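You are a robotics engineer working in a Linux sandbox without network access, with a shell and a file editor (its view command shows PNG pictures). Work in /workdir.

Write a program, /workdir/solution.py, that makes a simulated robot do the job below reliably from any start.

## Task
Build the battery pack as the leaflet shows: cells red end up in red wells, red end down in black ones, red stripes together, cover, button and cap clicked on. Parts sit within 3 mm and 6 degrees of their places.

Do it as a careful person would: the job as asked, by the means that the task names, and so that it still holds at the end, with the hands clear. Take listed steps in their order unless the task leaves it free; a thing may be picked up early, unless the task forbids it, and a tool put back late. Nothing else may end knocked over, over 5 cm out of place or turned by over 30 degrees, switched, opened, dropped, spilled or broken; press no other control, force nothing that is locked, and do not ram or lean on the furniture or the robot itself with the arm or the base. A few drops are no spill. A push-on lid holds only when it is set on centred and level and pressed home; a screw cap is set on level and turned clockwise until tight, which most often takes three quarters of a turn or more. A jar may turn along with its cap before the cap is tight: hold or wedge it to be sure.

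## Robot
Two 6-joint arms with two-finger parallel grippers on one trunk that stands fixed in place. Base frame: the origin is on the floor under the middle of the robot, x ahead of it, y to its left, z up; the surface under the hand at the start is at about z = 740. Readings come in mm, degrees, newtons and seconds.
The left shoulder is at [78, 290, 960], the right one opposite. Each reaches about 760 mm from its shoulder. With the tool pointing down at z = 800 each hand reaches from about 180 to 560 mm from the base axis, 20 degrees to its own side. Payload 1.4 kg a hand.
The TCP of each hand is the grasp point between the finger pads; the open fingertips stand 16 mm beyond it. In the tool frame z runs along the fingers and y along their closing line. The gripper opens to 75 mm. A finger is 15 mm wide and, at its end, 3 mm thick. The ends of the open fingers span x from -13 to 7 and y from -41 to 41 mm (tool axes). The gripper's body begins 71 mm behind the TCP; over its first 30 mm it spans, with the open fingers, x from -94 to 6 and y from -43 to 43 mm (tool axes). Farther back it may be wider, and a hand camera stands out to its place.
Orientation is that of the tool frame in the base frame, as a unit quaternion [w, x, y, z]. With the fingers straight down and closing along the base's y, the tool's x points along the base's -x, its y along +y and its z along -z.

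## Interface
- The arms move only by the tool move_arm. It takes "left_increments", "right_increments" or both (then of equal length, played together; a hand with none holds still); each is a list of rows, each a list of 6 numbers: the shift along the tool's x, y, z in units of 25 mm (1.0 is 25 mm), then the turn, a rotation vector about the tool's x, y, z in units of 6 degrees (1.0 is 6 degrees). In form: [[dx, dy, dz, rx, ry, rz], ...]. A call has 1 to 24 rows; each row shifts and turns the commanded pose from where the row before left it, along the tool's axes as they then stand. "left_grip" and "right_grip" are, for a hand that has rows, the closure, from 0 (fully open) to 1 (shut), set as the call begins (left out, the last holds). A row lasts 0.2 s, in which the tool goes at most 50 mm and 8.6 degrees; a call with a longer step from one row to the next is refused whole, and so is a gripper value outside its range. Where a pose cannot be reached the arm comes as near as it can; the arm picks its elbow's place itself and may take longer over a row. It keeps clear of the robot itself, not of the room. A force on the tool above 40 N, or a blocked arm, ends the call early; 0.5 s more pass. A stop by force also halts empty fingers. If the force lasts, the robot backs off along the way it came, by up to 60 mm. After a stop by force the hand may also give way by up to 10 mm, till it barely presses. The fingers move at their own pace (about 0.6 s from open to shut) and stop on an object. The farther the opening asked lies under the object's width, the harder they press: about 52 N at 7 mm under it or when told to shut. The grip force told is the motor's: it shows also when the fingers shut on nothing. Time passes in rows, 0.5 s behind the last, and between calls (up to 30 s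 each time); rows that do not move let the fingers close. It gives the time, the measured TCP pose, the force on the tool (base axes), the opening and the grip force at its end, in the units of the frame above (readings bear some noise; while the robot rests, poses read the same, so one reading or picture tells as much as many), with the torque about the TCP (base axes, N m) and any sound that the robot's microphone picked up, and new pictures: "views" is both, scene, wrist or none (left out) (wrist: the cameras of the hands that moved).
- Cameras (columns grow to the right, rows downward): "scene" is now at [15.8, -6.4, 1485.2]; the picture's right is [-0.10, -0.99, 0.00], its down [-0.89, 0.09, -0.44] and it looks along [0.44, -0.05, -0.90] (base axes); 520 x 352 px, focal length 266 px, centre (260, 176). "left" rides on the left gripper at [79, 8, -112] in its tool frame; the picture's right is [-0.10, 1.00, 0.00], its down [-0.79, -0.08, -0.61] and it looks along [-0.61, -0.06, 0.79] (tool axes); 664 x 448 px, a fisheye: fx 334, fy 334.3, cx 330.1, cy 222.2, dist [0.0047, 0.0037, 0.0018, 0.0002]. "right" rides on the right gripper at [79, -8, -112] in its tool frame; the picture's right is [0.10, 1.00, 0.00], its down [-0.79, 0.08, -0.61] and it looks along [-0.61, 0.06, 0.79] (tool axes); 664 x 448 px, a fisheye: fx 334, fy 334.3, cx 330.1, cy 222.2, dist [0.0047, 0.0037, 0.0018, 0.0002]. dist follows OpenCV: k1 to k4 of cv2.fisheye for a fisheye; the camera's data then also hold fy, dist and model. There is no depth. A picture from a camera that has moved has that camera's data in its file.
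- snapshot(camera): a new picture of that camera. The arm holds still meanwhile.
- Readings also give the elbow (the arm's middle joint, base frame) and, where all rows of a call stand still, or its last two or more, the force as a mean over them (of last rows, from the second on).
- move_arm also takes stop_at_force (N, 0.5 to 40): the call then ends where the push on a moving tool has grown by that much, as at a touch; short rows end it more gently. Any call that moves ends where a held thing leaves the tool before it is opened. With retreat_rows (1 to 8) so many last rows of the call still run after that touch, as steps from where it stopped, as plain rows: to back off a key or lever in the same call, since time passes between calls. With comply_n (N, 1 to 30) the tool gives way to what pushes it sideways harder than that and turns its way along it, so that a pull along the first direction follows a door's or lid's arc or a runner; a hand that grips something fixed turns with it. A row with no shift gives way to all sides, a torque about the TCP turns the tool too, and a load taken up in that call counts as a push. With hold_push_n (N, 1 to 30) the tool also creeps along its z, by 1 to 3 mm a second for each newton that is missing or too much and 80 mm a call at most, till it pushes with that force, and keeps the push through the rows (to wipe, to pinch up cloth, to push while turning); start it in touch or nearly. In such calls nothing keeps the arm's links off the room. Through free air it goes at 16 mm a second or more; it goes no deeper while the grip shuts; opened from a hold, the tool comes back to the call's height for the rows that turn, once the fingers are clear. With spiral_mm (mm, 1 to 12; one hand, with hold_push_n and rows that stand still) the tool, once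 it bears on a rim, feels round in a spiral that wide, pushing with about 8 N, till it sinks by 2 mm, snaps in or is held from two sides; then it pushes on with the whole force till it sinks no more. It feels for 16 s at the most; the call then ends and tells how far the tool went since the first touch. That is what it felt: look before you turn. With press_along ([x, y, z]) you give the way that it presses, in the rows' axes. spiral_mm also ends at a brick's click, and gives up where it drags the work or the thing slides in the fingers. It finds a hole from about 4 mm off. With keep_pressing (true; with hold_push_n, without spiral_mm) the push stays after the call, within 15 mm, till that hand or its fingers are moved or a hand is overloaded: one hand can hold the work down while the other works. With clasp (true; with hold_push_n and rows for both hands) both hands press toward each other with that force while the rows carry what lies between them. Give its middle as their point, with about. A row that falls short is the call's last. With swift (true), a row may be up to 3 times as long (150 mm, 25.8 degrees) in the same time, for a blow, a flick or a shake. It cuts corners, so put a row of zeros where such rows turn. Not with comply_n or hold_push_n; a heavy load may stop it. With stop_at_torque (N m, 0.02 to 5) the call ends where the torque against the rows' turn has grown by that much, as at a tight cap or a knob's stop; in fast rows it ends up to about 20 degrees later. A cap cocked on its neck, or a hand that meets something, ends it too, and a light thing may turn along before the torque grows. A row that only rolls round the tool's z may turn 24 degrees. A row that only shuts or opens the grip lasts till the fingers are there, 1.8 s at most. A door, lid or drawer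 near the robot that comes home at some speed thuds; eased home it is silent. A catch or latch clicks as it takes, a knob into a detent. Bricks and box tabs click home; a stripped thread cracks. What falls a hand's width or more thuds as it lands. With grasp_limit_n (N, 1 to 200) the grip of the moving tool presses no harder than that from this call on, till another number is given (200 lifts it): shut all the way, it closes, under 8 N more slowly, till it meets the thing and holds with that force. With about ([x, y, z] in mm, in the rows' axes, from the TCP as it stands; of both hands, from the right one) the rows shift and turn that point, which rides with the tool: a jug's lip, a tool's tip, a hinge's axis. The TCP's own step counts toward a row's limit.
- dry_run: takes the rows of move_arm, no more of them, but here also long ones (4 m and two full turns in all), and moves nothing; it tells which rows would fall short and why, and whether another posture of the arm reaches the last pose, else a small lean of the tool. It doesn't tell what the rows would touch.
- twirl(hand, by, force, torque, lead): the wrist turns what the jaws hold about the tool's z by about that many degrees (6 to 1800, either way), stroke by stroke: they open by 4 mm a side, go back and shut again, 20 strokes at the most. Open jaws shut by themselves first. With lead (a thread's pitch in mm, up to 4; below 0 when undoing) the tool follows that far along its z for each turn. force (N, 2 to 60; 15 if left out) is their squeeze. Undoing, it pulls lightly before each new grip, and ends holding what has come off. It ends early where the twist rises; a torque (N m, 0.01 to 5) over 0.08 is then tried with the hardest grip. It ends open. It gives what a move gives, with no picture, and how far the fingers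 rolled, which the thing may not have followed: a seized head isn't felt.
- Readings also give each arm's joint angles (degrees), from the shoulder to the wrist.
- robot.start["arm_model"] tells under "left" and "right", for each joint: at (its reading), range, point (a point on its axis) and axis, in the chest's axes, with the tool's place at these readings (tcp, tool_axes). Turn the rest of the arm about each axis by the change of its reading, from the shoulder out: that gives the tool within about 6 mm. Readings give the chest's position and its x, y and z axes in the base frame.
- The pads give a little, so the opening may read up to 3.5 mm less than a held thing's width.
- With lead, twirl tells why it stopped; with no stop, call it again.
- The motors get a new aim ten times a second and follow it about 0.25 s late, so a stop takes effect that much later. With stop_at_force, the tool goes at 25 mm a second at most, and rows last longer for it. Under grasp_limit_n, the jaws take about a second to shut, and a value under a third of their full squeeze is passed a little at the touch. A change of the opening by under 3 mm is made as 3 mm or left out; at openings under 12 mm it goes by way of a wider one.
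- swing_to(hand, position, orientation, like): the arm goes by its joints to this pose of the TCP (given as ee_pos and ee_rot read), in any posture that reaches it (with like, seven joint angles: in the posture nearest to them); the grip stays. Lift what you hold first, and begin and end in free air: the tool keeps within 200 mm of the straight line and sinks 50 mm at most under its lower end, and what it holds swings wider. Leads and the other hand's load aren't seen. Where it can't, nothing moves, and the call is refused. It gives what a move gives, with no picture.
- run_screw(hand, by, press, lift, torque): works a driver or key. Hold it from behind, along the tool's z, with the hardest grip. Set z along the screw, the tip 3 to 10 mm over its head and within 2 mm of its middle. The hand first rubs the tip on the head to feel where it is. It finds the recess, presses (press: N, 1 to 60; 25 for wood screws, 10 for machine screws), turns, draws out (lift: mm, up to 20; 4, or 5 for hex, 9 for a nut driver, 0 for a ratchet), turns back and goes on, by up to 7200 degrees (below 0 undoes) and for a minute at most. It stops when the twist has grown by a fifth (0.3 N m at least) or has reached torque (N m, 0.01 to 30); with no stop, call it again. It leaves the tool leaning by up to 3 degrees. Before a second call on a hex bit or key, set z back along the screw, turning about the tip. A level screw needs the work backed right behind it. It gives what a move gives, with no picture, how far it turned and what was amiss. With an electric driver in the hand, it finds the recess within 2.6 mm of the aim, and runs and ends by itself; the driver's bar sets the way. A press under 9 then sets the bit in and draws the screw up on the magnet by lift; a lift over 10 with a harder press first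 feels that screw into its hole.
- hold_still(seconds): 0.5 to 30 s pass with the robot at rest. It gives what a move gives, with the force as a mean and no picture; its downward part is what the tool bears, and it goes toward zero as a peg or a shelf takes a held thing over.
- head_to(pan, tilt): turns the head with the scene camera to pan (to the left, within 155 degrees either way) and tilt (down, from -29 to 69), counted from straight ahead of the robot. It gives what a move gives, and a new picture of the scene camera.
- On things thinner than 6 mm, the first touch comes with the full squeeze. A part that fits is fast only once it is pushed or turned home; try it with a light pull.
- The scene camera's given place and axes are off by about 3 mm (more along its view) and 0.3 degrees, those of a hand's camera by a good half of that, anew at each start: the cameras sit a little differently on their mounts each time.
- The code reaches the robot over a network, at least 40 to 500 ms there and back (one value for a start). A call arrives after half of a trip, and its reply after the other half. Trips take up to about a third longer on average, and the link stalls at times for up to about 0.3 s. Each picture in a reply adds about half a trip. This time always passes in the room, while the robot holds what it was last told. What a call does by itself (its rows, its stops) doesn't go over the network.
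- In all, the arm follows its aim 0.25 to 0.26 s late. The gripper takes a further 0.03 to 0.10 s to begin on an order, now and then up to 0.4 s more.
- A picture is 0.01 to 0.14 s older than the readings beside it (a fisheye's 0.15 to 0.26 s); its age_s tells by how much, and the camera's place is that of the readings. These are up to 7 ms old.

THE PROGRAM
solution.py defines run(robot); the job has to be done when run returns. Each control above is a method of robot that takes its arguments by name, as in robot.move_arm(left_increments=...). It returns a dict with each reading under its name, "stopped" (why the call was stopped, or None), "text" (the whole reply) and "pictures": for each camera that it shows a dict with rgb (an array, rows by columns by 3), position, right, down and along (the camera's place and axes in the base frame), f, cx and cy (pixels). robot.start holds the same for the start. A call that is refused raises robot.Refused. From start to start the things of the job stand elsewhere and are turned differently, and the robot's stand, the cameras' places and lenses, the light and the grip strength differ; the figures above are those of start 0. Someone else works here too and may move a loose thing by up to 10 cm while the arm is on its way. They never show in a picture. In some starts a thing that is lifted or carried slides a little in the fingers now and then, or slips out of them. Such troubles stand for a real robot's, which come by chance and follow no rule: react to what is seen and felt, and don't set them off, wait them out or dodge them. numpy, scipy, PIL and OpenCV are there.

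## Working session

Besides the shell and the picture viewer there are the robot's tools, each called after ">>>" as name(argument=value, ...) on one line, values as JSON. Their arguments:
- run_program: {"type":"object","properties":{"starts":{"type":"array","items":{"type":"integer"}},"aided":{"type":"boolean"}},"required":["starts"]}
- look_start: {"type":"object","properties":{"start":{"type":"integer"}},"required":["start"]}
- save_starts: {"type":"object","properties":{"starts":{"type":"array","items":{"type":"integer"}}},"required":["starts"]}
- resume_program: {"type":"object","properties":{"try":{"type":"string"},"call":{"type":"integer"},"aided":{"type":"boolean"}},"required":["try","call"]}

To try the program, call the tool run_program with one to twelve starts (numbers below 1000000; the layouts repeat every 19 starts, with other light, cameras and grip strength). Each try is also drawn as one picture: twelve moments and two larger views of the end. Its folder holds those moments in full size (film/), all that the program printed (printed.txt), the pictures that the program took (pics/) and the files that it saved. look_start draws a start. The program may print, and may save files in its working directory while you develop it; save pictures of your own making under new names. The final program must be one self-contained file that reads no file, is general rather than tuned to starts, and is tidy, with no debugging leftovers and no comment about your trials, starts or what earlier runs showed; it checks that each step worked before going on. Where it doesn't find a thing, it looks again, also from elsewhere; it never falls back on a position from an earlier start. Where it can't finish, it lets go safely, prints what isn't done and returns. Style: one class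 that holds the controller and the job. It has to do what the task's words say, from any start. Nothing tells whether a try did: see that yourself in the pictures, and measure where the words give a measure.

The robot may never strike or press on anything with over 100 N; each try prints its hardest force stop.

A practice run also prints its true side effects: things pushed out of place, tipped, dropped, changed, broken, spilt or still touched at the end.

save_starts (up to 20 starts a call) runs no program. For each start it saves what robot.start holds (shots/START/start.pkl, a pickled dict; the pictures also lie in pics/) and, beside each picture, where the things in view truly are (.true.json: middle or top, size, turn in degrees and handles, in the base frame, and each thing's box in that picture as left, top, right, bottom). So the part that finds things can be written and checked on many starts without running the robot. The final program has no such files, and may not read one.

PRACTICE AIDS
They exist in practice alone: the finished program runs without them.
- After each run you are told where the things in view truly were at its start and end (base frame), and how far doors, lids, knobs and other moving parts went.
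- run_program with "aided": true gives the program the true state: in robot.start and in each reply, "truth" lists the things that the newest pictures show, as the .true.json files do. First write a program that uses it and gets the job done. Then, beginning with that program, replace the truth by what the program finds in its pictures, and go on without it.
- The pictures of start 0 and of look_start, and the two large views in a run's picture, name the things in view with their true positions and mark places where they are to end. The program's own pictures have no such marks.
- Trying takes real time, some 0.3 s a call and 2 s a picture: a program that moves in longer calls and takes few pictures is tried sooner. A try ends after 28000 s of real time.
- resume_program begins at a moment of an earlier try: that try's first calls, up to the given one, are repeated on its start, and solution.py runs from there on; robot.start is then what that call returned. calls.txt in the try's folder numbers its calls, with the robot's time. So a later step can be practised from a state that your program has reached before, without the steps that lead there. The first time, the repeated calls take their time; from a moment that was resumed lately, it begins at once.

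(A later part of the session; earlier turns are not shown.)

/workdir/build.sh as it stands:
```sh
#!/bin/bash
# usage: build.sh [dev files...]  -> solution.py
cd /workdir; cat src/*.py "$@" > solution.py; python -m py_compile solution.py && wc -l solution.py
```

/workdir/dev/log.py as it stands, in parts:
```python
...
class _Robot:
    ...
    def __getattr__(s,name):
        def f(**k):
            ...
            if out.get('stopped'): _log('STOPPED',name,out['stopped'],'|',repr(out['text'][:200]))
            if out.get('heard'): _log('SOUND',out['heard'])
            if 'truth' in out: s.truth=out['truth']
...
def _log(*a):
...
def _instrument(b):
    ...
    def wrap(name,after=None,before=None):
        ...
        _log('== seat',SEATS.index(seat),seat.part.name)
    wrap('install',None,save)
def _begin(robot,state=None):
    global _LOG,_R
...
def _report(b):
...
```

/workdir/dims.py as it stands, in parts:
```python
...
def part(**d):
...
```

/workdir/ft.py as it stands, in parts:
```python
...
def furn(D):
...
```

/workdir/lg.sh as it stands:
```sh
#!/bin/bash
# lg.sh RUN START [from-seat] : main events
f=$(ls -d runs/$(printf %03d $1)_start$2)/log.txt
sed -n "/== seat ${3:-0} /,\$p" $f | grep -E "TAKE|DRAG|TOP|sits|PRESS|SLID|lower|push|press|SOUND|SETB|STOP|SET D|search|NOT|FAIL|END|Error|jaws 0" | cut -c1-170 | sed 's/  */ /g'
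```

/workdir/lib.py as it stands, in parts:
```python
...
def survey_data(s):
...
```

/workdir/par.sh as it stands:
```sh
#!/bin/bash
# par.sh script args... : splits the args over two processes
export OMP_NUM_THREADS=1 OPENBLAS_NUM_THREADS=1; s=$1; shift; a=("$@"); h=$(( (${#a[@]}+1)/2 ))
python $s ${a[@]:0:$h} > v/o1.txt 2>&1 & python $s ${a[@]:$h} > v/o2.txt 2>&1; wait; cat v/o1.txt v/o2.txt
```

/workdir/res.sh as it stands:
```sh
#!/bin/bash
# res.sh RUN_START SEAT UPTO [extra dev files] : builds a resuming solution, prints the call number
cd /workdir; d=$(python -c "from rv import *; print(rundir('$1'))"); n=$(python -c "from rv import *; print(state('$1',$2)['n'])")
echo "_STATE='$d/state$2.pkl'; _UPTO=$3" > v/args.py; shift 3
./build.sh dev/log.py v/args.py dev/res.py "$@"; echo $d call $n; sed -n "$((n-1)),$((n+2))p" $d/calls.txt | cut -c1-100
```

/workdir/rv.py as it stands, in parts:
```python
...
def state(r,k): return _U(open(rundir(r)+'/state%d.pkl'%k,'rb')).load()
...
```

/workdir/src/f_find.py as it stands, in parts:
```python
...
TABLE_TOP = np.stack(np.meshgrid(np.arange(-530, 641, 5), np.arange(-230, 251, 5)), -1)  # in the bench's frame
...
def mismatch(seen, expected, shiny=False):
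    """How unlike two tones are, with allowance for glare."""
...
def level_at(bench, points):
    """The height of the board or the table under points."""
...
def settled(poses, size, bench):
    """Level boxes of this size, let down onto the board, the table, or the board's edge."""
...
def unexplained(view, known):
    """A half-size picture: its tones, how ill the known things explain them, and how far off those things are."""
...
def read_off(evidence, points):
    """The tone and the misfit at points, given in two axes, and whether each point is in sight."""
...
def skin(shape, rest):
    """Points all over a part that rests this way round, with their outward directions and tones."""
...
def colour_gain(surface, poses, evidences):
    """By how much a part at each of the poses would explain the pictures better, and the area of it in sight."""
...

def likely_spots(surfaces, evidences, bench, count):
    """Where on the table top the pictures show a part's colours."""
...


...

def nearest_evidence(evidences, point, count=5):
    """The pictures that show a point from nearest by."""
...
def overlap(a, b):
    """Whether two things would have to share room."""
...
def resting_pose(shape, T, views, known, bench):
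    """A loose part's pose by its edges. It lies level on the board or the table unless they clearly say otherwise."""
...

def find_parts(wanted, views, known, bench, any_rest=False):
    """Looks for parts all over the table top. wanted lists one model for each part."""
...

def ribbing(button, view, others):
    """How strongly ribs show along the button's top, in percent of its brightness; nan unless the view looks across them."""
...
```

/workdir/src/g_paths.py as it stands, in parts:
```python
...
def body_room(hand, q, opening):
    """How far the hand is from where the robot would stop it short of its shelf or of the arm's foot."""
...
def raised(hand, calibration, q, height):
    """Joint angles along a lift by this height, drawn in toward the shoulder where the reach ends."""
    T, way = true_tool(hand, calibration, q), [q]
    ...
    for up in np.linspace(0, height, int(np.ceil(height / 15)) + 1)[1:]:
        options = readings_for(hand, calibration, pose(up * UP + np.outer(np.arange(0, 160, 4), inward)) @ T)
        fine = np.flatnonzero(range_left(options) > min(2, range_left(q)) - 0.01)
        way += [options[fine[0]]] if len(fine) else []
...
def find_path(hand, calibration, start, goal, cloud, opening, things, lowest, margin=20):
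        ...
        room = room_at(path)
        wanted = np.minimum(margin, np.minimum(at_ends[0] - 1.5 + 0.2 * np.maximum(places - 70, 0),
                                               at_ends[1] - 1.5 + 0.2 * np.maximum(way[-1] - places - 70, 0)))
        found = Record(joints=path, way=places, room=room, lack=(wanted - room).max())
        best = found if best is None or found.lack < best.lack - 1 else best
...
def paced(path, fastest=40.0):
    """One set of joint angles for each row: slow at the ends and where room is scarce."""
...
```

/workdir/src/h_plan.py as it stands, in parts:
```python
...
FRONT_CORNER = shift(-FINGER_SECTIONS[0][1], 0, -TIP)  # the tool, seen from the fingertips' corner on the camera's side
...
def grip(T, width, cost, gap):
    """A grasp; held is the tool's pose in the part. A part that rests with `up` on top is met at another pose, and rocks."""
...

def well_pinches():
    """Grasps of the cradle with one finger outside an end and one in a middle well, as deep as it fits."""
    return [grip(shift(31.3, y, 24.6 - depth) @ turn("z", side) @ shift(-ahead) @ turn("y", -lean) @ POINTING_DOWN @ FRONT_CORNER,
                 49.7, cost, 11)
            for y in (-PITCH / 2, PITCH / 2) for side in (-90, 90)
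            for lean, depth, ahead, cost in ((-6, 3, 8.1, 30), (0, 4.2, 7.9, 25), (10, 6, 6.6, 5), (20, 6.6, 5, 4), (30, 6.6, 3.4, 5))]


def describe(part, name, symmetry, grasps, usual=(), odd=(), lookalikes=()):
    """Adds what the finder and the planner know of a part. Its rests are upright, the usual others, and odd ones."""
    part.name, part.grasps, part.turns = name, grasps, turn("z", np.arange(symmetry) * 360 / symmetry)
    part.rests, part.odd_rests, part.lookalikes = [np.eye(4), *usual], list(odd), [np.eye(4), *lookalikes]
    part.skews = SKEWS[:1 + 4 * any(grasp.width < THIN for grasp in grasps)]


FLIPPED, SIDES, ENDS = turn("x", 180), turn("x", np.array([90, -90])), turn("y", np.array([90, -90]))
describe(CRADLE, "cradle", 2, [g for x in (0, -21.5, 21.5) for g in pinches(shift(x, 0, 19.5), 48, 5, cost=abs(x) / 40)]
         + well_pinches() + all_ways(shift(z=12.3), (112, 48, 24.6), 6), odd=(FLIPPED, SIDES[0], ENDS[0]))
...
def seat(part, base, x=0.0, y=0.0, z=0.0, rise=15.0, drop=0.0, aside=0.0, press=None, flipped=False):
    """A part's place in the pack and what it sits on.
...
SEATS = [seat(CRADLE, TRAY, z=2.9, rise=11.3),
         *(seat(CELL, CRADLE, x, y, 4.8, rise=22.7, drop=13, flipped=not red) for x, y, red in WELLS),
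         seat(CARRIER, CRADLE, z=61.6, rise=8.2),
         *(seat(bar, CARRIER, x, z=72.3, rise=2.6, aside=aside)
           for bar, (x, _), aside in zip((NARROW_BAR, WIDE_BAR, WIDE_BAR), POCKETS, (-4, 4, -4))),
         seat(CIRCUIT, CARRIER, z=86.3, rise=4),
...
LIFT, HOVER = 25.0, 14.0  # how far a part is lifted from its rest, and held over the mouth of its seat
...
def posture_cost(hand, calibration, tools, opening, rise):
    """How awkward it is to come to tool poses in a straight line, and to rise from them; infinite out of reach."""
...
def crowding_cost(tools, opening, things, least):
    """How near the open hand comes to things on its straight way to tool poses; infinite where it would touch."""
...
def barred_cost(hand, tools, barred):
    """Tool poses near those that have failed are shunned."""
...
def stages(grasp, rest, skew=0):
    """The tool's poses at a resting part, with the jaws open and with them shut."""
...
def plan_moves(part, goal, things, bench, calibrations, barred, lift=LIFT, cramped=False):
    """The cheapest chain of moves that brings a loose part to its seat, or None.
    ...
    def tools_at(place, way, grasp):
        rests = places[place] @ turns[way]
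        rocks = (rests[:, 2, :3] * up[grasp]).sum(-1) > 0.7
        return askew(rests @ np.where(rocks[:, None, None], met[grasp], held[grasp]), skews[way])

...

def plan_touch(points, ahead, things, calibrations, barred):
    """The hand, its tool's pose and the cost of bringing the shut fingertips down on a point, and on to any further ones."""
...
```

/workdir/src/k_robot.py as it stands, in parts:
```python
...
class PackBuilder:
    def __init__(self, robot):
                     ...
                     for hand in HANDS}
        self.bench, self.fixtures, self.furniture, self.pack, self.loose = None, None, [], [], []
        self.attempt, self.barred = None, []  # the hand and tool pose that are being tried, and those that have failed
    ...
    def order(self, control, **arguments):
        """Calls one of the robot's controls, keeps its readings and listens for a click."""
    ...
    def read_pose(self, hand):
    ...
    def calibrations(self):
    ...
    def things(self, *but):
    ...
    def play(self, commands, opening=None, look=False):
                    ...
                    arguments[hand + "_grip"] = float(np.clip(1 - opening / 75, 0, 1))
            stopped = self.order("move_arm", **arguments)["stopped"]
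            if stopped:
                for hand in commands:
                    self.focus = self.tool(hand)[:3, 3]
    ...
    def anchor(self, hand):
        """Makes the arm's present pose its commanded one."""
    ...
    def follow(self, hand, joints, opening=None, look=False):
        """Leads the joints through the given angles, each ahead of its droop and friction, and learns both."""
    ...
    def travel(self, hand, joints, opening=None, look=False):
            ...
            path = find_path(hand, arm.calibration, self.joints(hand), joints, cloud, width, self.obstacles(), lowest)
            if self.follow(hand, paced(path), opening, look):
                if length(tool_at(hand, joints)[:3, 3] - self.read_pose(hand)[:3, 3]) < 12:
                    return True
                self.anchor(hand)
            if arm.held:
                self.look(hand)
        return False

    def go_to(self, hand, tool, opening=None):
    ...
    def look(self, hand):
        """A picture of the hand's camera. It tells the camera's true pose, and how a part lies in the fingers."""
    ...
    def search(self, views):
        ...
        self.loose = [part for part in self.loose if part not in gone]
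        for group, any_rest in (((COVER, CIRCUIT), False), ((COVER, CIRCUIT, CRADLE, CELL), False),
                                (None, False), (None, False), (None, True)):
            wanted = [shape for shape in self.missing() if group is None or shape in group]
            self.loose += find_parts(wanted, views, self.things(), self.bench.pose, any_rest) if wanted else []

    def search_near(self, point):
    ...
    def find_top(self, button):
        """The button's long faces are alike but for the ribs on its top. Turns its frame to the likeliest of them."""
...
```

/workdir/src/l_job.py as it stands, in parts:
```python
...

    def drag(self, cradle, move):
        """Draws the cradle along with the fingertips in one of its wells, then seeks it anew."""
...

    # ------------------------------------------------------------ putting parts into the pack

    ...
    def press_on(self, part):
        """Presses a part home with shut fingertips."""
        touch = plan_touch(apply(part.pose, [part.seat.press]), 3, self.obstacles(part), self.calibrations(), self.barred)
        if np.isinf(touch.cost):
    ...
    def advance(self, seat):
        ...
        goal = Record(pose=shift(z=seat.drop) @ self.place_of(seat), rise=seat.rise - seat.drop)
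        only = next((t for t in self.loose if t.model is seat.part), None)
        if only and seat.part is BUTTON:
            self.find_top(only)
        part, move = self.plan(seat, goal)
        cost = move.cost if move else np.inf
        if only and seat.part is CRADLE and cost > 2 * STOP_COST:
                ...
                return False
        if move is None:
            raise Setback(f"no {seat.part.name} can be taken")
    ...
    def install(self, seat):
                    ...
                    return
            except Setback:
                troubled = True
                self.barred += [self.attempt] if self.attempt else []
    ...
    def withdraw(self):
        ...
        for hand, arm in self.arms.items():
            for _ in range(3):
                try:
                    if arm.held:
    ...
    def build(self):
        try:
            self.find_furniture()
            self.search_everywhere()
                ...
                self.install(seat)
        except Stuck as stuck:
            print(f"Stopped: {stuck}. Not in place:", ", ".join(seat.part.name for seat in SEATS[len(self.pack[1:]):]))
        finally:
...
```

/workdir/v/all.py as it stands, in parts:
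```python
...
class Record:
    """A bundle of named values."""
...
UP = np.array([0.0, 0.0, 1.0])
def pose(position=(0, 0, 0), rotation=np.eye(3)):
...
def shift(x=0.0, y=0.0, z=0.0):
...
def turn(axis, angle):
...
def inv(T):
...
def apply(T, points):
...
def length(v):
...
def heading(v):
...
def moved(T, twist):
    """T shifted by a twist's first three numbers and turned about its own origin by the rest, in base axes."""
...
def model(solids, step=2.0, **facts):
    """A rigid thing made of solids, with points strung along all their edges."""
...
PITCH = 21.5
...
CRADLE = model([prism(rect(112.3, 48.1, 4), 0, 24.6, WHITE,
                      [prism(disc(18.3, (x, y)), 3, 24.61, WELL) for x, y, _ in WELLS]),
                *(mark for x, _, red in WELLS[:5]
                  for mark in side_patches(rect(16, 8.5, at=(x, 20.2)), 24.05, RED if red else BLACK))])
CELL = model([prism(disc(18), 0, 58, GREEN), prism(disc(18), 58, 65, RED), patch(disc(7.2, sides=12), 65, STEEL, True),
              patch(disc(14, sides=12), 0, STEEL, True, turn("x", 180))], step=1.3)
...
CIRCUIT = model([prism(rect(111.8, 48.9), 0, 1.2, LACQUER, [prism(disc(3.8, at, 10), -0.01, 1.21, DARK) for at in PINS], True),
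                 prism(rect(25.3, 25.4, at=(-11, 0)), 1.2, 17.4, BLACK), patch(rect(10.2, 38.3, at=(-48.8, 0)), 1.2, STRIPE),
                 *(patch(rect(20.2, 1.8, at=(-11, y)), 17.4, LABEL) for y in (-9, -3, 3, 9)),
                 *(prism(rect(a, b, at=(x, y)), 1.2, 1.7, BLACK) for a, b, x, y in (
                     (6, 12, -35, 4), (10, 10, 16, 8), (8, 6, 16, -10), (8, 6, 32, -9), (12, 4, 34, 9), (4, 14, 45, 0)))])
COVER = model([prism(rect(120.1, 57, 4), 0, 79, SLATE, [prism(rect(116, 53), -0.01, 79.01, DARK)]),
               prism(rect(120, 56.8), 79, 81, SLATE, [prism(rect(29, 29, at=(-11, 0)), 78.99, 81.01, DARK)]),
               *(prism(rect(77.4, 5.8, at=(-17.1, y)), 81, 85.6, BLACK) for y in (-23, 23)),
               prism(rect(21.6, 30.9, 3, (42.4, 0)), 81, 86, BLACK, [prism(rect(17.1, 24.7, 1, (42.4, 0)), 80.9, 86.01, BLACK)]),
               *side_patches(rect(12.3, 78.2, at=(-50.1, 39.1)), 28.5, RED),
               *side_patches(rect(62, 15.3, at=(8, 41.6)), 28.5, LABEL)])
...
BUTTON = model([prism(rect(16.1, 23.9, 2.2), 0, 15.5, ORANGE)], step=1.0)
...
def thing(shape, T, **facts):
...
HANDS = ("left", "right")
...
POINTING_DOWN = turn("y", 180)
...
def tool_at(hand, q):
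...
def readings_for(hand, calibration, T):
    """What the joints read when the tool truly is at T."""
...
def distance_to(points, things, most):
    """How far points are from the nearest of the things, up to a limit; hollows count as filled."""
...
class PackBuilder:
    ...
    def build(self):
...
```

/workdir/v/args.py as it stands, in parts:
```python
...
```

View /workdir/v/a.png

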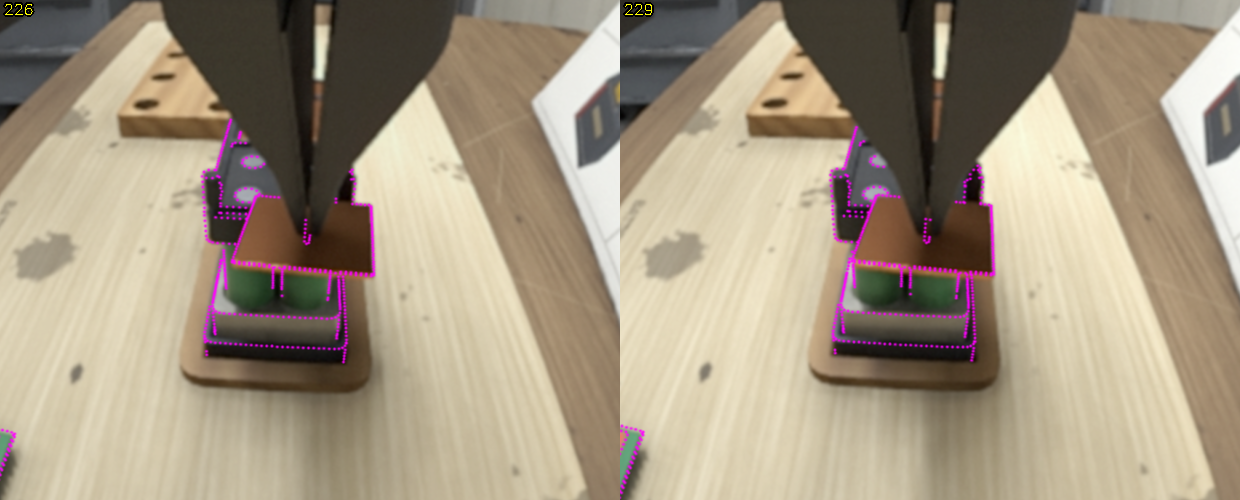

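```bash
cd /workdir && python - <<'EOF'
import re
def sub(f,a,b,n=1):
    s=open(f).read(); assert s.count(a)>=1,(f,a); assert n!=1 or s.count(a)==1,(f,a,s.count(a)); open(f,'w').write(s.replace(a,b))
# 1 desync
sub('src/k_robot.py','''            stopped = self.order("move_arm", **arguments)["stopped"]
            if stopped:
''','''            reply = self.order("move_arm", **arguments)
            stopped = reply["stopped"] or ""
            if stopped or "out of reach" in reply["text"]:
''')
sub('src/k_robot.py','''            if self.follow(hand, paced(path), opening, look):
                if length(tool_at(hand, joints)[:3, 3] - self.read_pose(hand)[:3, 3]) < 12:
                    return True
                self.anchor(hand)
            if arm.held:
                self.look(hand)
        return False
''','''            done = self.follow(hand, paced(path), opening, look)
            if length(tool_at(hand, joints)[:3, 3] - self.read_pose(hand)[:3, 3]) < leeway:
                return True
            if done:
                self.anchor(hand)
            if arm.held:
                self.look(hand)
        return False
''')
sub('src/k_robot.py','''        for _ in range(3):
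            path = find_path''','''        for leeway in (7, 12, 12):
            path = find_path''')
# 2,3 paths
sub('src/g_paths.py','''    """Joint angles along a lift by this height, drawn in toward the shoulder where the reach ends."""''',
'''    """Joint angles along a lift by this height: out from under the shelf, and in toward the shoulder where the reach ends."""''')
sub('src/g_paths.py','''        options = readings_for(hand, calibration, pose(up * UP + np.outer(np.arange(0, 160, 4), inward)) @ T)
''','''        out = np.clip(220 - T[0, 3], 0, up) * (T[2, 3] < 860 and abs(T[1, 3]) < 480)
        options = readings_for(hand, calibration, pose((out, 0, up) + np.outer(np.arange(0, 160, 4), inward)) @ T)
''')
sub('src/g_paths.py','''        wanted = np.minimum(margin, np.minimum(at_ends[0] - 1.5 + 0.2 * np.maximum(places - 70, 0),
                                               at_ends[1] - 1.5 + 0.2 * np.maximum(way[-1] - places - 70, 0)))
''','''        under_way = np.maximum([places - max(way[len(first) - 1] - 12, 0), min(way[-len(last)] + 12, way[-1]) - places], 0)
        wanted = np.minimum(margin, (at_ends[:, None] - 1.5 + 0.4 * under_way).min(0))
''')
# 4 wall pinches
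s=open('src/h_plan.py').read()
a=s.index('def well_pinches'); b=s.index('def describe')
s=s[:a]+'''def well_pinches():
    """Grasps of the cradle with one finger in a middle well, as deep as it fits, and the other outside an end or a side."""
    grasps, in_well = [], shift(0, 12, 21)
    for lean, depth, ahead, cost in ((0, 4.2, 7.9, 20), (10, 6, 6.6, 5), (20, 6.6, 5, 4), (30, 6.6, 3.4, 5)):
        fingers = shift(-ahead, 0, 24.6 - depth) @ turn("y", -lean) @ POINTING_DOWN @ FRONT_CORNER
        grasps += [grip(shift(31.3, y) @ turn("z", side) @ fingers, 49.7, cost, 11)
                   for y in (-PITCH / 2, PITCH / 2) for side in (-90, 90)]
        for side in (0, 180):
            for slant in (0, 10, 20):
                grasp = grip(shift(y=20) @ turn("z", side) @ fingers, 9, cost + 1 + slant / 4, 7 + slant / 5)
                grasp.up, grasp.met = UP, in_well @ turn("x", -slant) @ inv(in_well) @ grasp.held
                grasp.rocked = grasp.met
                grasps.append(grasp)
    return grasps


'''+s[b:]
a=s.index('def plan_touch'); 
s=s[:a]+'''def plan_touch(point, things, calibrations, barred):
    """The hand, its tool's pose and the cost of bringing the shut fingertips down on a point."""
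    yaw, lean, slant = (a.ravel() for a in np.meshgrid(np.arange(0, 360, 30), (0, 15, 30, 45), (0, -20, 20)))
    tools = pose(point) @ turn("z", yaw) @ turn("x", slant) @ turn("y", -lean) @ POINTING_DOWN @ shift(3) @ FRONT_CORNER
    costs = ((lean - 15) / 20) ** 2 + (slant / 15) ** 2 + crowding_cost(tools, 0, things, 1.5)
    costs = costs + [posture_cost(hand, calibrations[hand], tools, 0, np.full(len(tools), LIFT)) + barred_cost(hand, tools, barred)
                     for hand in HANDS]
    h, k = np.unravel_index(costs.argmin(), costs.shape)
    return Record(hand=HANDS[h], tool=tools[k], cost=costs[h, k])


'''
s=s.replace('''        rocks = (rests[:, 2, :3] * up[grasp]).sum(-1) > 0.7
''','''        rocks = ((rests[:, 2, :3] * up[grasp]).sum(-1) > 0.7) & (place != 1)
''')
open('src/h_plan.py','w').write(s)
s=open('src/l_job.py').read()
a=s.index('    def drag('); b=s.index('    # ------------------------------------------------------------ putting parts')
s=s[:a]+s[b:]
a=s.index('        cost = move.cost if move else np.inf'); b=s.index('        if move is None:')
s=s[:a]+s[b:]
s=s.replace('plan_touch(apply(part.pose, [part.seat.press]), 3, self','plan_touch(apply(part.pose, part.seat.press), self')
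s=s.replace('''        only = next((t for t in self.loose if t.model is seat.part), None)
        if only and seat.part is BUTTON:
            self.find_top(only)
''','''        for part in self.loose:
            if part.model is seat.part is BUTTON:
                self.find_top(part)
''')
open('src/l_job.py','w').write(s)
EOF
sed -i '/wrap(.drag/d' dev/log.py
sed -i "s|if out.get('heard'): _log|if 'out of reach' in out.get('text',''): _log('STOP SHORT',[l for l in out['text'].split(chr(10)) if 'out of reach' in l])\n            if out.get('heard'): _log|" dev/log.py
head -20 lib.py; cat > dg.py <<'EOF'
from rv import *
for r in sys.argv[1:]:
    S=state(r,0); c=[t for t in S['loose'] if t.model is CRADLE][0]; things=[t for t in S['furniture']+S['pack']+S['loose'] if t is not c]+[S['fixtures']]
    cal={h:a.calibration for h,a in S['arms'].items()}; st=SEATS[0]; goal=Record(pose=S['pack'][0].pose@st.place,rise=st.rise); t0=time.time()
    for P in [c.pose]+[shift(x,350,740)@turn('z',a) for x in (177,165) for a in (90,60,30,0)]*(r=='17_20'):
        barred=[]; out=[]
        for k in range(3):
            m=plan_moves(thing(CRADLE,P),goal,things,S['bench'].pose,cal,barred)
            if not m: out.append(None); break
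            x=m[0]; T=stages(x.grasp,x.taken)[0]; barred+=[(x.hand,T)]*2
            out.append('+'.join('%s%d w%.0f'%(x.hand[0],CRADLE.grasps.index(x.grasp),x.grasp.width) for x in m)+' c%.1f r%.0f'%(x.cost,body_room(x.hand,readings_for(x.hand,cal[x.hand],T),x.opening)))
        print(r,P[:3,3].round(),heading(P[:3,0]).round(),out)
EOF
python dg.py 17_20 17_31
```

```text
import glob,pickle,time,sys
exec(compile(''.join(open(f).read() for f in sorted(glob.glob('/workdir/src/*.py'))),'/workdir/v/all.py','exec'))
open('/workdir/v/all.py','w').write(''.join(open(f).read() for f in sorted(glob.glob('/workdir/src/*.py'))))
from truth import truth,nest
np.set_printoptions(suppress=True,precision=1,linewidth=200)
def overlay(view,things,others=(),sc=3,size=None,at=None,lab=None):
    im=cv2.resize((255*(view.rgb[...,::-1]/255.)**.75).astype('u1'),None,fx=sc,fy=sc,interpolation=cv2.INTER_CUBIC)
    if len(things):
        e=expected_edges(view,things,others,most=3000)
        for p in e.pixels: cv2.circle(im,tuple(np.round(((p+.5)*sc-.5)*4).astype(int)),3,(255,0,255),-1,cv2.LINE_AA,2)
    if size:
        c=(project(view,apply(things[0].pose,things[0].model.middle) if at is None else np.array(at,float))*sc).astype(int)
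        im=cv2.getRectSubPix(im,size,(float(c[0]),float(c[1])))
    im=im[::-1,::-1].copy() if view.dist is not None else im
    if lab is not None: cv2.putText(im,str(lab),(3,14),0,.5,(0,0,0),3); cv2.putText(im,str(lab),(3,14),0,.5,(0,255,255))
    return im
def tile(ims,cols,out='/workdir/v/a.png'):
    ims=list(ims)
    while len(ims)%cols: ims.append(ims[0]*0)
    cv2.imwrite(out,np.vstack([np.hstack(ims[i:i+cols]) for i in range(0,len(ims),cols)]))
17_20 [189. 375. 747.] -90.0 ['l61 w9 c15.7 r6', 'l81 w9 c20.2 r3', 'l70 w9 c26.0 r-5']
17_20 [177. 350. 740.] 90.0 ['l57 w9 c14.5 r11', 'l60 w9 c15.9 r8', 'l52 w50 c17.1 r2']
17_20 [177. 350. 740.] 60.0 ['l60 w9 c17.2 r1', 'l52 w50 c26.6 r-5', 'l49 w9 c31.3 r-1']
17_20 [177. 350. 740.] 30.0 ['l61 w9 c45.7 r-8', 'l61 w9 c69.7 r-8', 'l61 w9 c141.7 r-8']
17_20 [177. 350. 740.] 0.0 ['l34 w48 c15.6 r0', 'l46 w9 c32.8 r1', 'l57 w9 c36.4 r-6']
17_20 [165. 350. 740.] 90.0 ['l57 w9 c20.8 r-1', 'l68 w9 c21.2 r6', 'l61 w9 c21.9 r2']
17_20 [165. 350. 740.] 60.0 ['l50 w9 c39.0 r-4', 'l50 w9 c63.0 r-4', 'l50 w9 c135.0 r-4']
17_20 [165. 350. 740.] 30.0 [None]
17_20 [165. 350. 740.] 0.0 ['l48 w9 c54.7 r-8', 'l48 w9 c78.7 r-8', 'l48 w9 c150.7 r-8']
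17_31 [204. 413. 750.] -61.0 ['l60 w9 c11.0 r14', 'l71 w9 c12.2 r21', 'l57 w9 c13.1 r9']
```

```bash
cd /workdir && python - <<'EOF'
def sub(f,a,b,n=1):
    s=open(f).read(); assert s.count(a)==1,(f,a,s.count(a)); open(f,'w').write(s.replace(a,b))
s=open('src/f_find.py').read()
a=s.index('def likely_spots'); b=s.index('def nearest_evidence')
s=s[:a]+'''def likely_spots(surfaces, evidences, bench, count, lifts):
    """Where on the table top, or at these heights over it, the pictures show a part's colours."""
    floor = apply(bench, np.dstack([TABLE_TOP, np.zeros(TABLE_TOP.shape[:2])]))
    floor[..., 2] = level_at(bench, floor)
    floors = floor + np.multiply.outer(lifts, UP)[:, None, None]
    scores = np.zeros(floors.shape[:3])
    for floor, score in zip(floors, scores):
        for surface in surfaces[::2]:
            points, total, weight = floor + UP * (surface.size[2] / 2 + surface.points[:, 2].mean()), 0, 0.3
            for evidence in evidences:
                seen, misfit, in_sight = read_off(evidence, points)
                share = in_sight * (300 / length(points - evidence.view.pose[:3, 3])).clip(0, 1) ** 4
                fit = np.min([mismatch(seen, surface.tones[k], surface.shiny[k]) for k in surface.main], 0)
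                total, weight = total + share * np.clip(misfit - fit, -2, 3), weight + share
            score[:] = np.maximum(score, cv2.GaussianBlur(total / weight, (0, 0), surface.size[:2].min() / 20))
    spots = []
    while len(spots) < count and scores.max() > 0.25:
        spots.append(floors[np.unravel_index(scores.argmax(), scores.shape)])
        scores[length(floors - spots[-1]) < max(17, 0.55 * surfaces[0].size[:2].max())] = 0
    return spots


def colour_pose(surface, spot, evidences, bench, aloft):
    """The pose near a spot at which a part's colours best explain the pictures. Unless aloft, it starts out at rest."""
    rng, reach, count = np.random.default_rng(0), 0.2 * surface.size[:2].max(), 400 if aloft else 120
    best = pose(spot + UP * surface.size[2] / 2) @ turn("z", np.arange(0, 360, 15))
    first_rounds = zip((1, 0.7, 0.5, 0.3), aloft * np.array([3.5, 3, 2.2, 1.5]))
    for shrink, free in (*first_rounds, (0.3, 1), (0.2, 0.7), (0.13, 0.45), (0.08, 0.3), (0.05, 0.2)):
        twists = rng.standard_normal((count, 6)) * [reach * shrink, reach * shrink, 4 * free, 9 * free, 9 * free, 20 * shrink]
        poses = moved(best[np.arange(count) % len(best)], twists)
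        poses[::4] = poses[::4] @ turn("z", 90 * rng.integers(1, 4, count // 4))
        if not free:
            poses = settled(pose(poses[:, :3, 3]) @ turn("z", heading(poses[:, :3, 0])), surface.size, bench)
        poses = np.vstack([poses, best[:3]]) if shrink < 1 else poses
        gain, area = colour_gain(surface, poses, evidences)
        order = np.argsort(-gain * (0.97 + 0.03 * (poses[:, 2, 2] > 0.9999)))[:int(3 + 12 * shrink)]
        best = poses[order]
    return Record(pose=best[0] @ surface.rest, gain=gain[order[0]], area=area[order[0]])


'''+s[b:]
a=s.index('def find_parts'); b=s.index('def ribbing')
s=s[:a]+'''def find_parts(wanted, views, known, bench, any_rest=False, aloft=False):
    """Looks for parts all over the table top, or aloft on other things. wanted lists one model for each part."""
    evidences, guesses, found = [unexplained(view, known) for view in views], [], []
    lifts = np.arange(10, 115, 17) if aloft else np.zeros(1)
    for shape in {id(shape): shape for shape in wanted}.values():
        surfaces = [skin(shape, rest) for rest in shape.rests + shape.odd_rests * any_rest]
        for spot in likely_spots(surfaces, evidences, bench, sum(w is shape for w in wanted) + 4, lifts):
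            near = nearest_evidence(evidences, spot + UP * shape.high[2] * 0.7)
            guesses += [Record(shape=shape, views=[e.view for e in near], **vars(colour_pose(surface, spot, near, bench, aloft)))
                        for surface in surfaces if near]
    for guess in sorted(guesses, key=lambda guess: -guess.gain):
        part = thing(guess.shape, guess.pose)
        missing = sum(w is guess.shape for w in wanted) - sum(t.model is guess.shape for t in found)
        if missing and guess.gain > 0.4 * guess.area and not any(overlap(part, t) for t in found):
            fit = max((resting_pose(guess.shape, guess.pose @ T, guess.views[:4], known + found, bench)
                       for T in guess.shape.lookalikes), key=lambda fit: fit.support)
            is_borne = distance_to(apply(fit.pose, guess.shape.points), known + found, 10).min() < 5
            if fit.support > 0.56 and is_borne:
                found.append(thing(guess.shape, fit.pose))
    return found


'''+s[b:]
open('src/f_find.py','w').write(s)
sub('src/k_robot.py','''        for group, any_rest in (((COVER, CIRCUIT), False), ((COVER, CIRCUIT, CRADLE, CELL), False),
                                (None, False), (None, False), (None, True)):
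            wanted = [shape for shape in self.missing() if group is None or shape in group]
            self.loose += find_parts(wanted, views, self.things(), self.bench.pose, any_rest) if wanted else []
''','''        for group, *how in (((COVER, CIRCUIT),), ((COVER, CIRCUIT, CRADLE, CELL),), ((),), ((),), ((), True), ((), True, True)):
            wanted = [shape for shape in self.missing() if shape in group or not group]
            self.loose += find_parts(wanted, views, self.things(), self.bench.pose, *how) if wanted else []
''')
sub('src/l_job.py','''            except Setback:
                troubled = True''','''            except (Setback, self.robot.Refused, np.linalg.LinAlgError):
                troubled = True''')
sub('src/l_job.py','''        except Stuck as stuck:
            print(f"Stopped: {stuck}. Not''','''        except Exception as reason:
            print(f"Stopped: {reason}. Not''')
EOF
cat ft.py; cat dev/full.py
```

```text
from lib import *
import os
NM={'cell cradle':CRADLE,'lithium cell':CELL,'contact carrier':CARRIER,'narrow bus bar':NARROW_BAR,'wide bus bar':WIDE_BAR,'circuit board':CIRCUIT}
def furn(D):
    b=D['bench']; return [thing(BENCH,b),thing(GROUND,b),thing(LEAFLET,D['leaf']),thing(SURROUNDINGS,b),thing(STAND,b),thing(TRAY,b)]
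if __name__=='__main__':
  for s in map(int,sys.argv[1:]):
    D=survey_data(s); known=furn(D); found=[]; t0=time.time()
    wanted=[]
    for group in ([COVER,CIRCUIT],[CRADLE]+[CELL]*10,[CARRIER,CAP,BUTTON,NARROW_BAR,WIDE_BAR,WIDE_BAR],[]):
        wanted+=group
        if wanted:
            new=find_parts(wanted,D['V'],known+found,D['bench']); found+=new
            for t in new: del wanted[[w is t.model for w in wanted].index(True)]
    pickle.dump([(t.model.name,t.pose) for t in found],open(f'v/found{s}.pkl','wb'))
    msg=[]; tr=[t for t in truth(s) if t['name'] in NM]
    for t in tr:
        m=NM[t['name']]; c=apply(D['fix'],t['centre']); o=[f for f in found if f.model is m]
        if not o: msg.append('MISSING '+m.name); continue
        f=min(o,key=lambda f:length(apply(f.pose,m.middle)-c)); e=apply(f.pose,m.middle)-c; tl=angle_between(f.pose[:3,2],UP)
        dy=0 if m is CELL else (heading(f.pose[:3,0])-t['yaw']+90)%(360 if m in(CARRIER,CIRCUIT) else 180)-90
        if length(e)>2.2 or abs(tl-t['tilt'])>2.5 or abs(dy)>3: msg.append(f"{m.name} e{e} tilt {tl:.0f}/{t['tilt']} dyaw {dy:.0f}")
    print(s,len(found),'%.0fs'%(time.time()-t0),' | '.join(msg))
def run(robot):
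    b=_begin(robot)
    try: b.build()
    except Exception: _log(_tb.format_exc()); print(_tb.format_exc()[-600:])
    _report(b)
```

```bash
cd /workdir && python - <<'EOF'
s=open('dev/log.py').read()
s=s.replace("    wrap('install',None,save)\n","""    wrap('install',None,save); install=b.install
    def traced(seat):
        try: install(seat)
        except Stuck: raise
        except Exception: _log('Error',_tb.format_exc()); raise
    b.install=traced
""")
open('dev/log.py','w').write(s)
EOF
cat > dev/sab.py <<'EOF'
def _sabotage(b,robot):
    rng=np.random.default_rng(int(abs(robot.start['left_ee_pos'][0])*10+abs(robot.start['right_ee_pos'][1])*1000))
    todo={int(rng.integers(1,5)),int(rng.integers(5,11)),*(int(k) for k in rng.choice([0,11,12,13,15,16,17,18],3,replace=False))}
    _log('SETB drops at',sorted(todo)); follow=b.follow; work_in=b.work_in
    def dropping(hand,joints,*a,**k):
        b.follow=follow; n=int(rng.integers(3,9)); follow(hand,joints[:n]); w=b.opening(hand)
        _log('SETB DROP at',apply(inv(b.bench.pose)@b.tool(hand)@b.arms[hand].held.in_tool,b.arms[hand].held.model.middle))
        b.set_jaws(hand,w+12); b.lose(hand)
    def work(hand,seat,*a):
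        if SEATS.index(seat) in todo: todo.remove(SEATS.index(seat)); b.follow=dropping
        try: return work_in(hand,seat,*a)
        finally: b.follow=follow
    b.work_in=work
def run(robot):
    b=_begin(robot); _sabotage(b,robot)
    try: b.build()
    except Exception: _log(_tb.format_exc()); print(_tb.format_exc()[-600:])
    _report(b)
EOF
./par.sh ft.py 1 5 12 16 | cut -c1-200; ./res.sh 17_20 0 1
```

```text
1 16 102s cell e[95.7 96.4 11.9] tilt 180/0 dyaw 0 | cell e[ 54.1 -44.6   0.1] tilt 180/0 dyaw 0 | MISSING circuit board
5 17 94s cell e[ 77.5 -48.5   0.4] tilt 180/0 dyaw 0 | MISSING circuit board
12 17 96s cell e[ 0.2 49.8  0.6] tilt 180/0 dyaw 0 | MISSING circuit board
16 15 115s cell e[ 0.5 50.1  0.4] tilt 180/0 dyaw 0 | cell e[-32.6  43.3  -0.1] tilt 0/0 dyaw 0 | cell e[ 60.  -33.2   0.4] tilt 180/0 dyaw 0 | MISSING circuit board
2080 solution.py
/workdir/runs/017_start20 call 19
18 47.3 s move_arm
19 49.9 s move_arm
20 83.6 s move_arm
21 86.4 s move_arm
```

```bash
cd /workdir && cat > t.py <<'EOF'
from ft import *
D=survey_data(12); known=furn(D); G=find_parts.__globals__; rp=resting_pose
def spy(shape,T,*a):
    f=rp(shape,T,*a); print(shape.name,apply(inv(D['bench']),apply(f.pose,shape.middle)),'%.2f'%f.support,distance_to(apply(f.pose,shape.points),known,10).min()); return f
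G['resting_pose']=spy; t0=time.time()
print(len(find_parts([CELL]*10,D['V'],known,D['bench'])),time.time()-t0)
EOF
python t.py
```

```text
cell [ 196.  -114.6   11.3] 0.24 -5.984254364605363
cell [ 195.1 -112.5   13.3] 0.24 -5.77415700129086
cell [ 196.  -114.7   11. ] 0.23 -5.944627082698048
cell [ 193.7 -114.7    8.3] 0.22 -0.7721393998932626
cell [-417.4  -70.7   20. ] 0.78 -0.5338001742403549
cell [-299.    47.4   32.3] 0.82 -0.25526785747217673
cell [-340.2  -47.8   32.3] 0.75 -8.728451684889365
cell [ 146.3 -130.4    5.1] 0.36 -5.979344230724109
cell [-139.9  -47.9   32.3] 0.77 -8.688508637990708
cell [-236.1   -0.7   32.4] 0.83 -0.19982749517293996
cell [ 194.2 -116.2    8.1] 0.31 -9.634404706598389
cell [ 200.9 -129.    15.9] 0.24 -5.986279010580802
cell [-184.1    8.4   32.4] 0.83 -0.14119282948229284
cell [ 193.6 -115.7    7.6] 0.31 -10.59643205411544
cell [-290.  -101.7   32.1] 0.73 -8.499732363047542
cell [-189.8 -101.7   32.6] 0.71 -8.771666704458472
cell [ 178.4 -131.3   19.8] 0.26 -5.983000749005441
cell [ 191.8 -127.3    8.2] 0.19 -10.10581505318271
cell [ 195.3 -128.5   21.1] 0.23 -5.937998241220839
cell [-240.  -101.8   32.5] 0.81 -8.378525253062321
cell [ 180.5 -130.5   31.5] 0.28 2.0350302805958336
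cell [ 197.1 -117.3   10.9] 0.24 -8.200257597758196
cell [ 135.7 -128.2   22. ] 0.27 -5.962615864969848
cell [ 140.3 -127.1   26.8] 0.32 -5.633425081524138
9 29.443227767944336
```

```bash
cd /workdir && sed -i 's/is_borne = distance_to(apply(fit.pose, guess.shape.points), known + found, 10).min() < 5/is_borne = distance_to(apply(fit.pose, guess.shape.points), [*known, *found, thing(FIXTURES, bench)], 10).min() < 5/' src/f_find.py && ./par.sh ft.py 1 5 12 16 | cut -c1-200; ./res.sh 17_20 0 1 | head -2
```

```text
1 19 40s 
5 19 40s 
12 19 41s 
16 19 39s 
2080 solution.py
/workdir/runs/017_start20 call 19
```

>>> resume_program(try="017_start20", call=19, aided=true)

```text
start 20: the program ran to its end; ended at 104 s after 18 calls; force stops 0; side effects: none; picture: runs/024_start20/film.png
truly, at the start (base frame, mm): cell cradle middle [189.0, 378.0, 759.0], turned 90.0 degrees; lithium cell middle [188.0, 138.0, 772.0], turned -107.0 degrees; lithium cell middle [338.0, 184.0, 784.0], turned -90.0 degrees; lithium cell middle [284.0, 234.0, 784.0], turned -90.0 degrees; lithium cell middle [338.0, 234.0, 784.0], turned -90.0 degrees; lithium cell middle [284.0, 284.0, 784.0], turned -90.0 degrees; lithium cell middle [418.0, 289.0, 784.0], turned 145.0 degrees; lithium cell middle [284.0, 334.0, 784.0], turned -90.0 degrees; lithium cell middle [338.0, 334.0, 784.0], turned -90.0 degrees; lithium cell middle [284.0, 429.0, 784.0], turned -139.0 degrees; lithium cell middle [338.0, 384.0, 784.0], turned -90.0 degrees; contact carrier middle [466.0, -209.0, 767.0], turned 18.0 degrees; narrow bus bar middle [344.0, -338.0, 759.0], turned -168.0 degrees; wide bus bar middle [331.0, -273.0, 759.0], turned -1.0 degrees; wide bus bar middle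 [338.0, -185.0, 759.0], turned 31.0 degrees; circuit board middle [271.0, -121.0, 770.0], turned -90.0 degrees
truly, at the end (base frame, mm): cell cradle middle [387.0, 44.0, 767.0], turned 89.0 degrees; lithium cell middle [188.0, 138.0, 772.0], turned -107.0 degrees; lithium cell middle [338.0, 184.0, 784.0], turned -90.0 degrees; lithium cell middle [284.0, 234.0, 784.0], turned -90.0 degrees; lithium cell middle [338.0, 234.0, 784.0], turned -90.0 degrees; lithium cell middle [284.0, 284.0, 784.0], turned -90.0 degrees; lithium cell middle [418.0, 289.0, 784.0], turned 145.0 degrees; lithium cell middle [284.0, 334.0, 784.0], turned -90.0 degrees; lithium cell middle [338.0, 334.0, 784.0], turned -90.0 degrees; lithium cell middle [284.0, 429.0, 784.0], turned -139.0 degrees; lithium cell middle [338.0, 384.0, 784.0], turned -90.0 degrees; contact carrier middle [466.0, -209.0, 767.0], turned 18.0 degrees; narrow bus bar middle [344.0, -338.0, 759.0], turned -168.0 degrees; wide bus bar middle [331.0, -273.0, 759.0], turned -1.0 degrees; wide bus bar middle [338.0, -185.0, 759.0], turned 31.0 degrees; circuit board middle [271.0, -121.0, 770.0], turned -90.0 degrees
END with 1
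```

```bash
cd /workdir && ./lg.sh 24 20
```

```text
19 50s TAKE cradle left grasp 61 w 9 skew 0 seats True cost 15.7 [-334.5 -193.4 -6.3]
21 58s refit CRADLE 0.18/657/0.18 [ 1.4 -1.2 0.1 0.7 0. -0.1] NOT SHOWN
21 58s SETBACK the cradle is not where it was
23 67s search: missing [] cpu 1
23 67s TAKE cradle left grasp 57 w 9 skew 0 seats True cost 13.3 [-306.1 -208.9 -11.9]
28 81s jaws 0.0 -> 6.6, 57 N
30 89s refit TRAY 0.71/110/0.28 [-0.3 -0.1 0.1 0. 0. -0.3] NOT SHOWN
33 95s lower True height 0.4 off [0.4 0.8]
36 100s refit TRAY 0.35/126/nan [-3.9 0. -0. 0. 0. 0.3] NOT SHOWN
36 100s sits True [ 0.6 -0.5 0.3 -0.2 0.6 -0.1] pack [44.]
37 104s END with 1 parts, cpu 9
```

```bash
cd /workdir && rm -rf src_v4 && cp -r src src_v4 && ./build.sh dev/log.py dev/sab.py
```

```text
2088 solution.py
```

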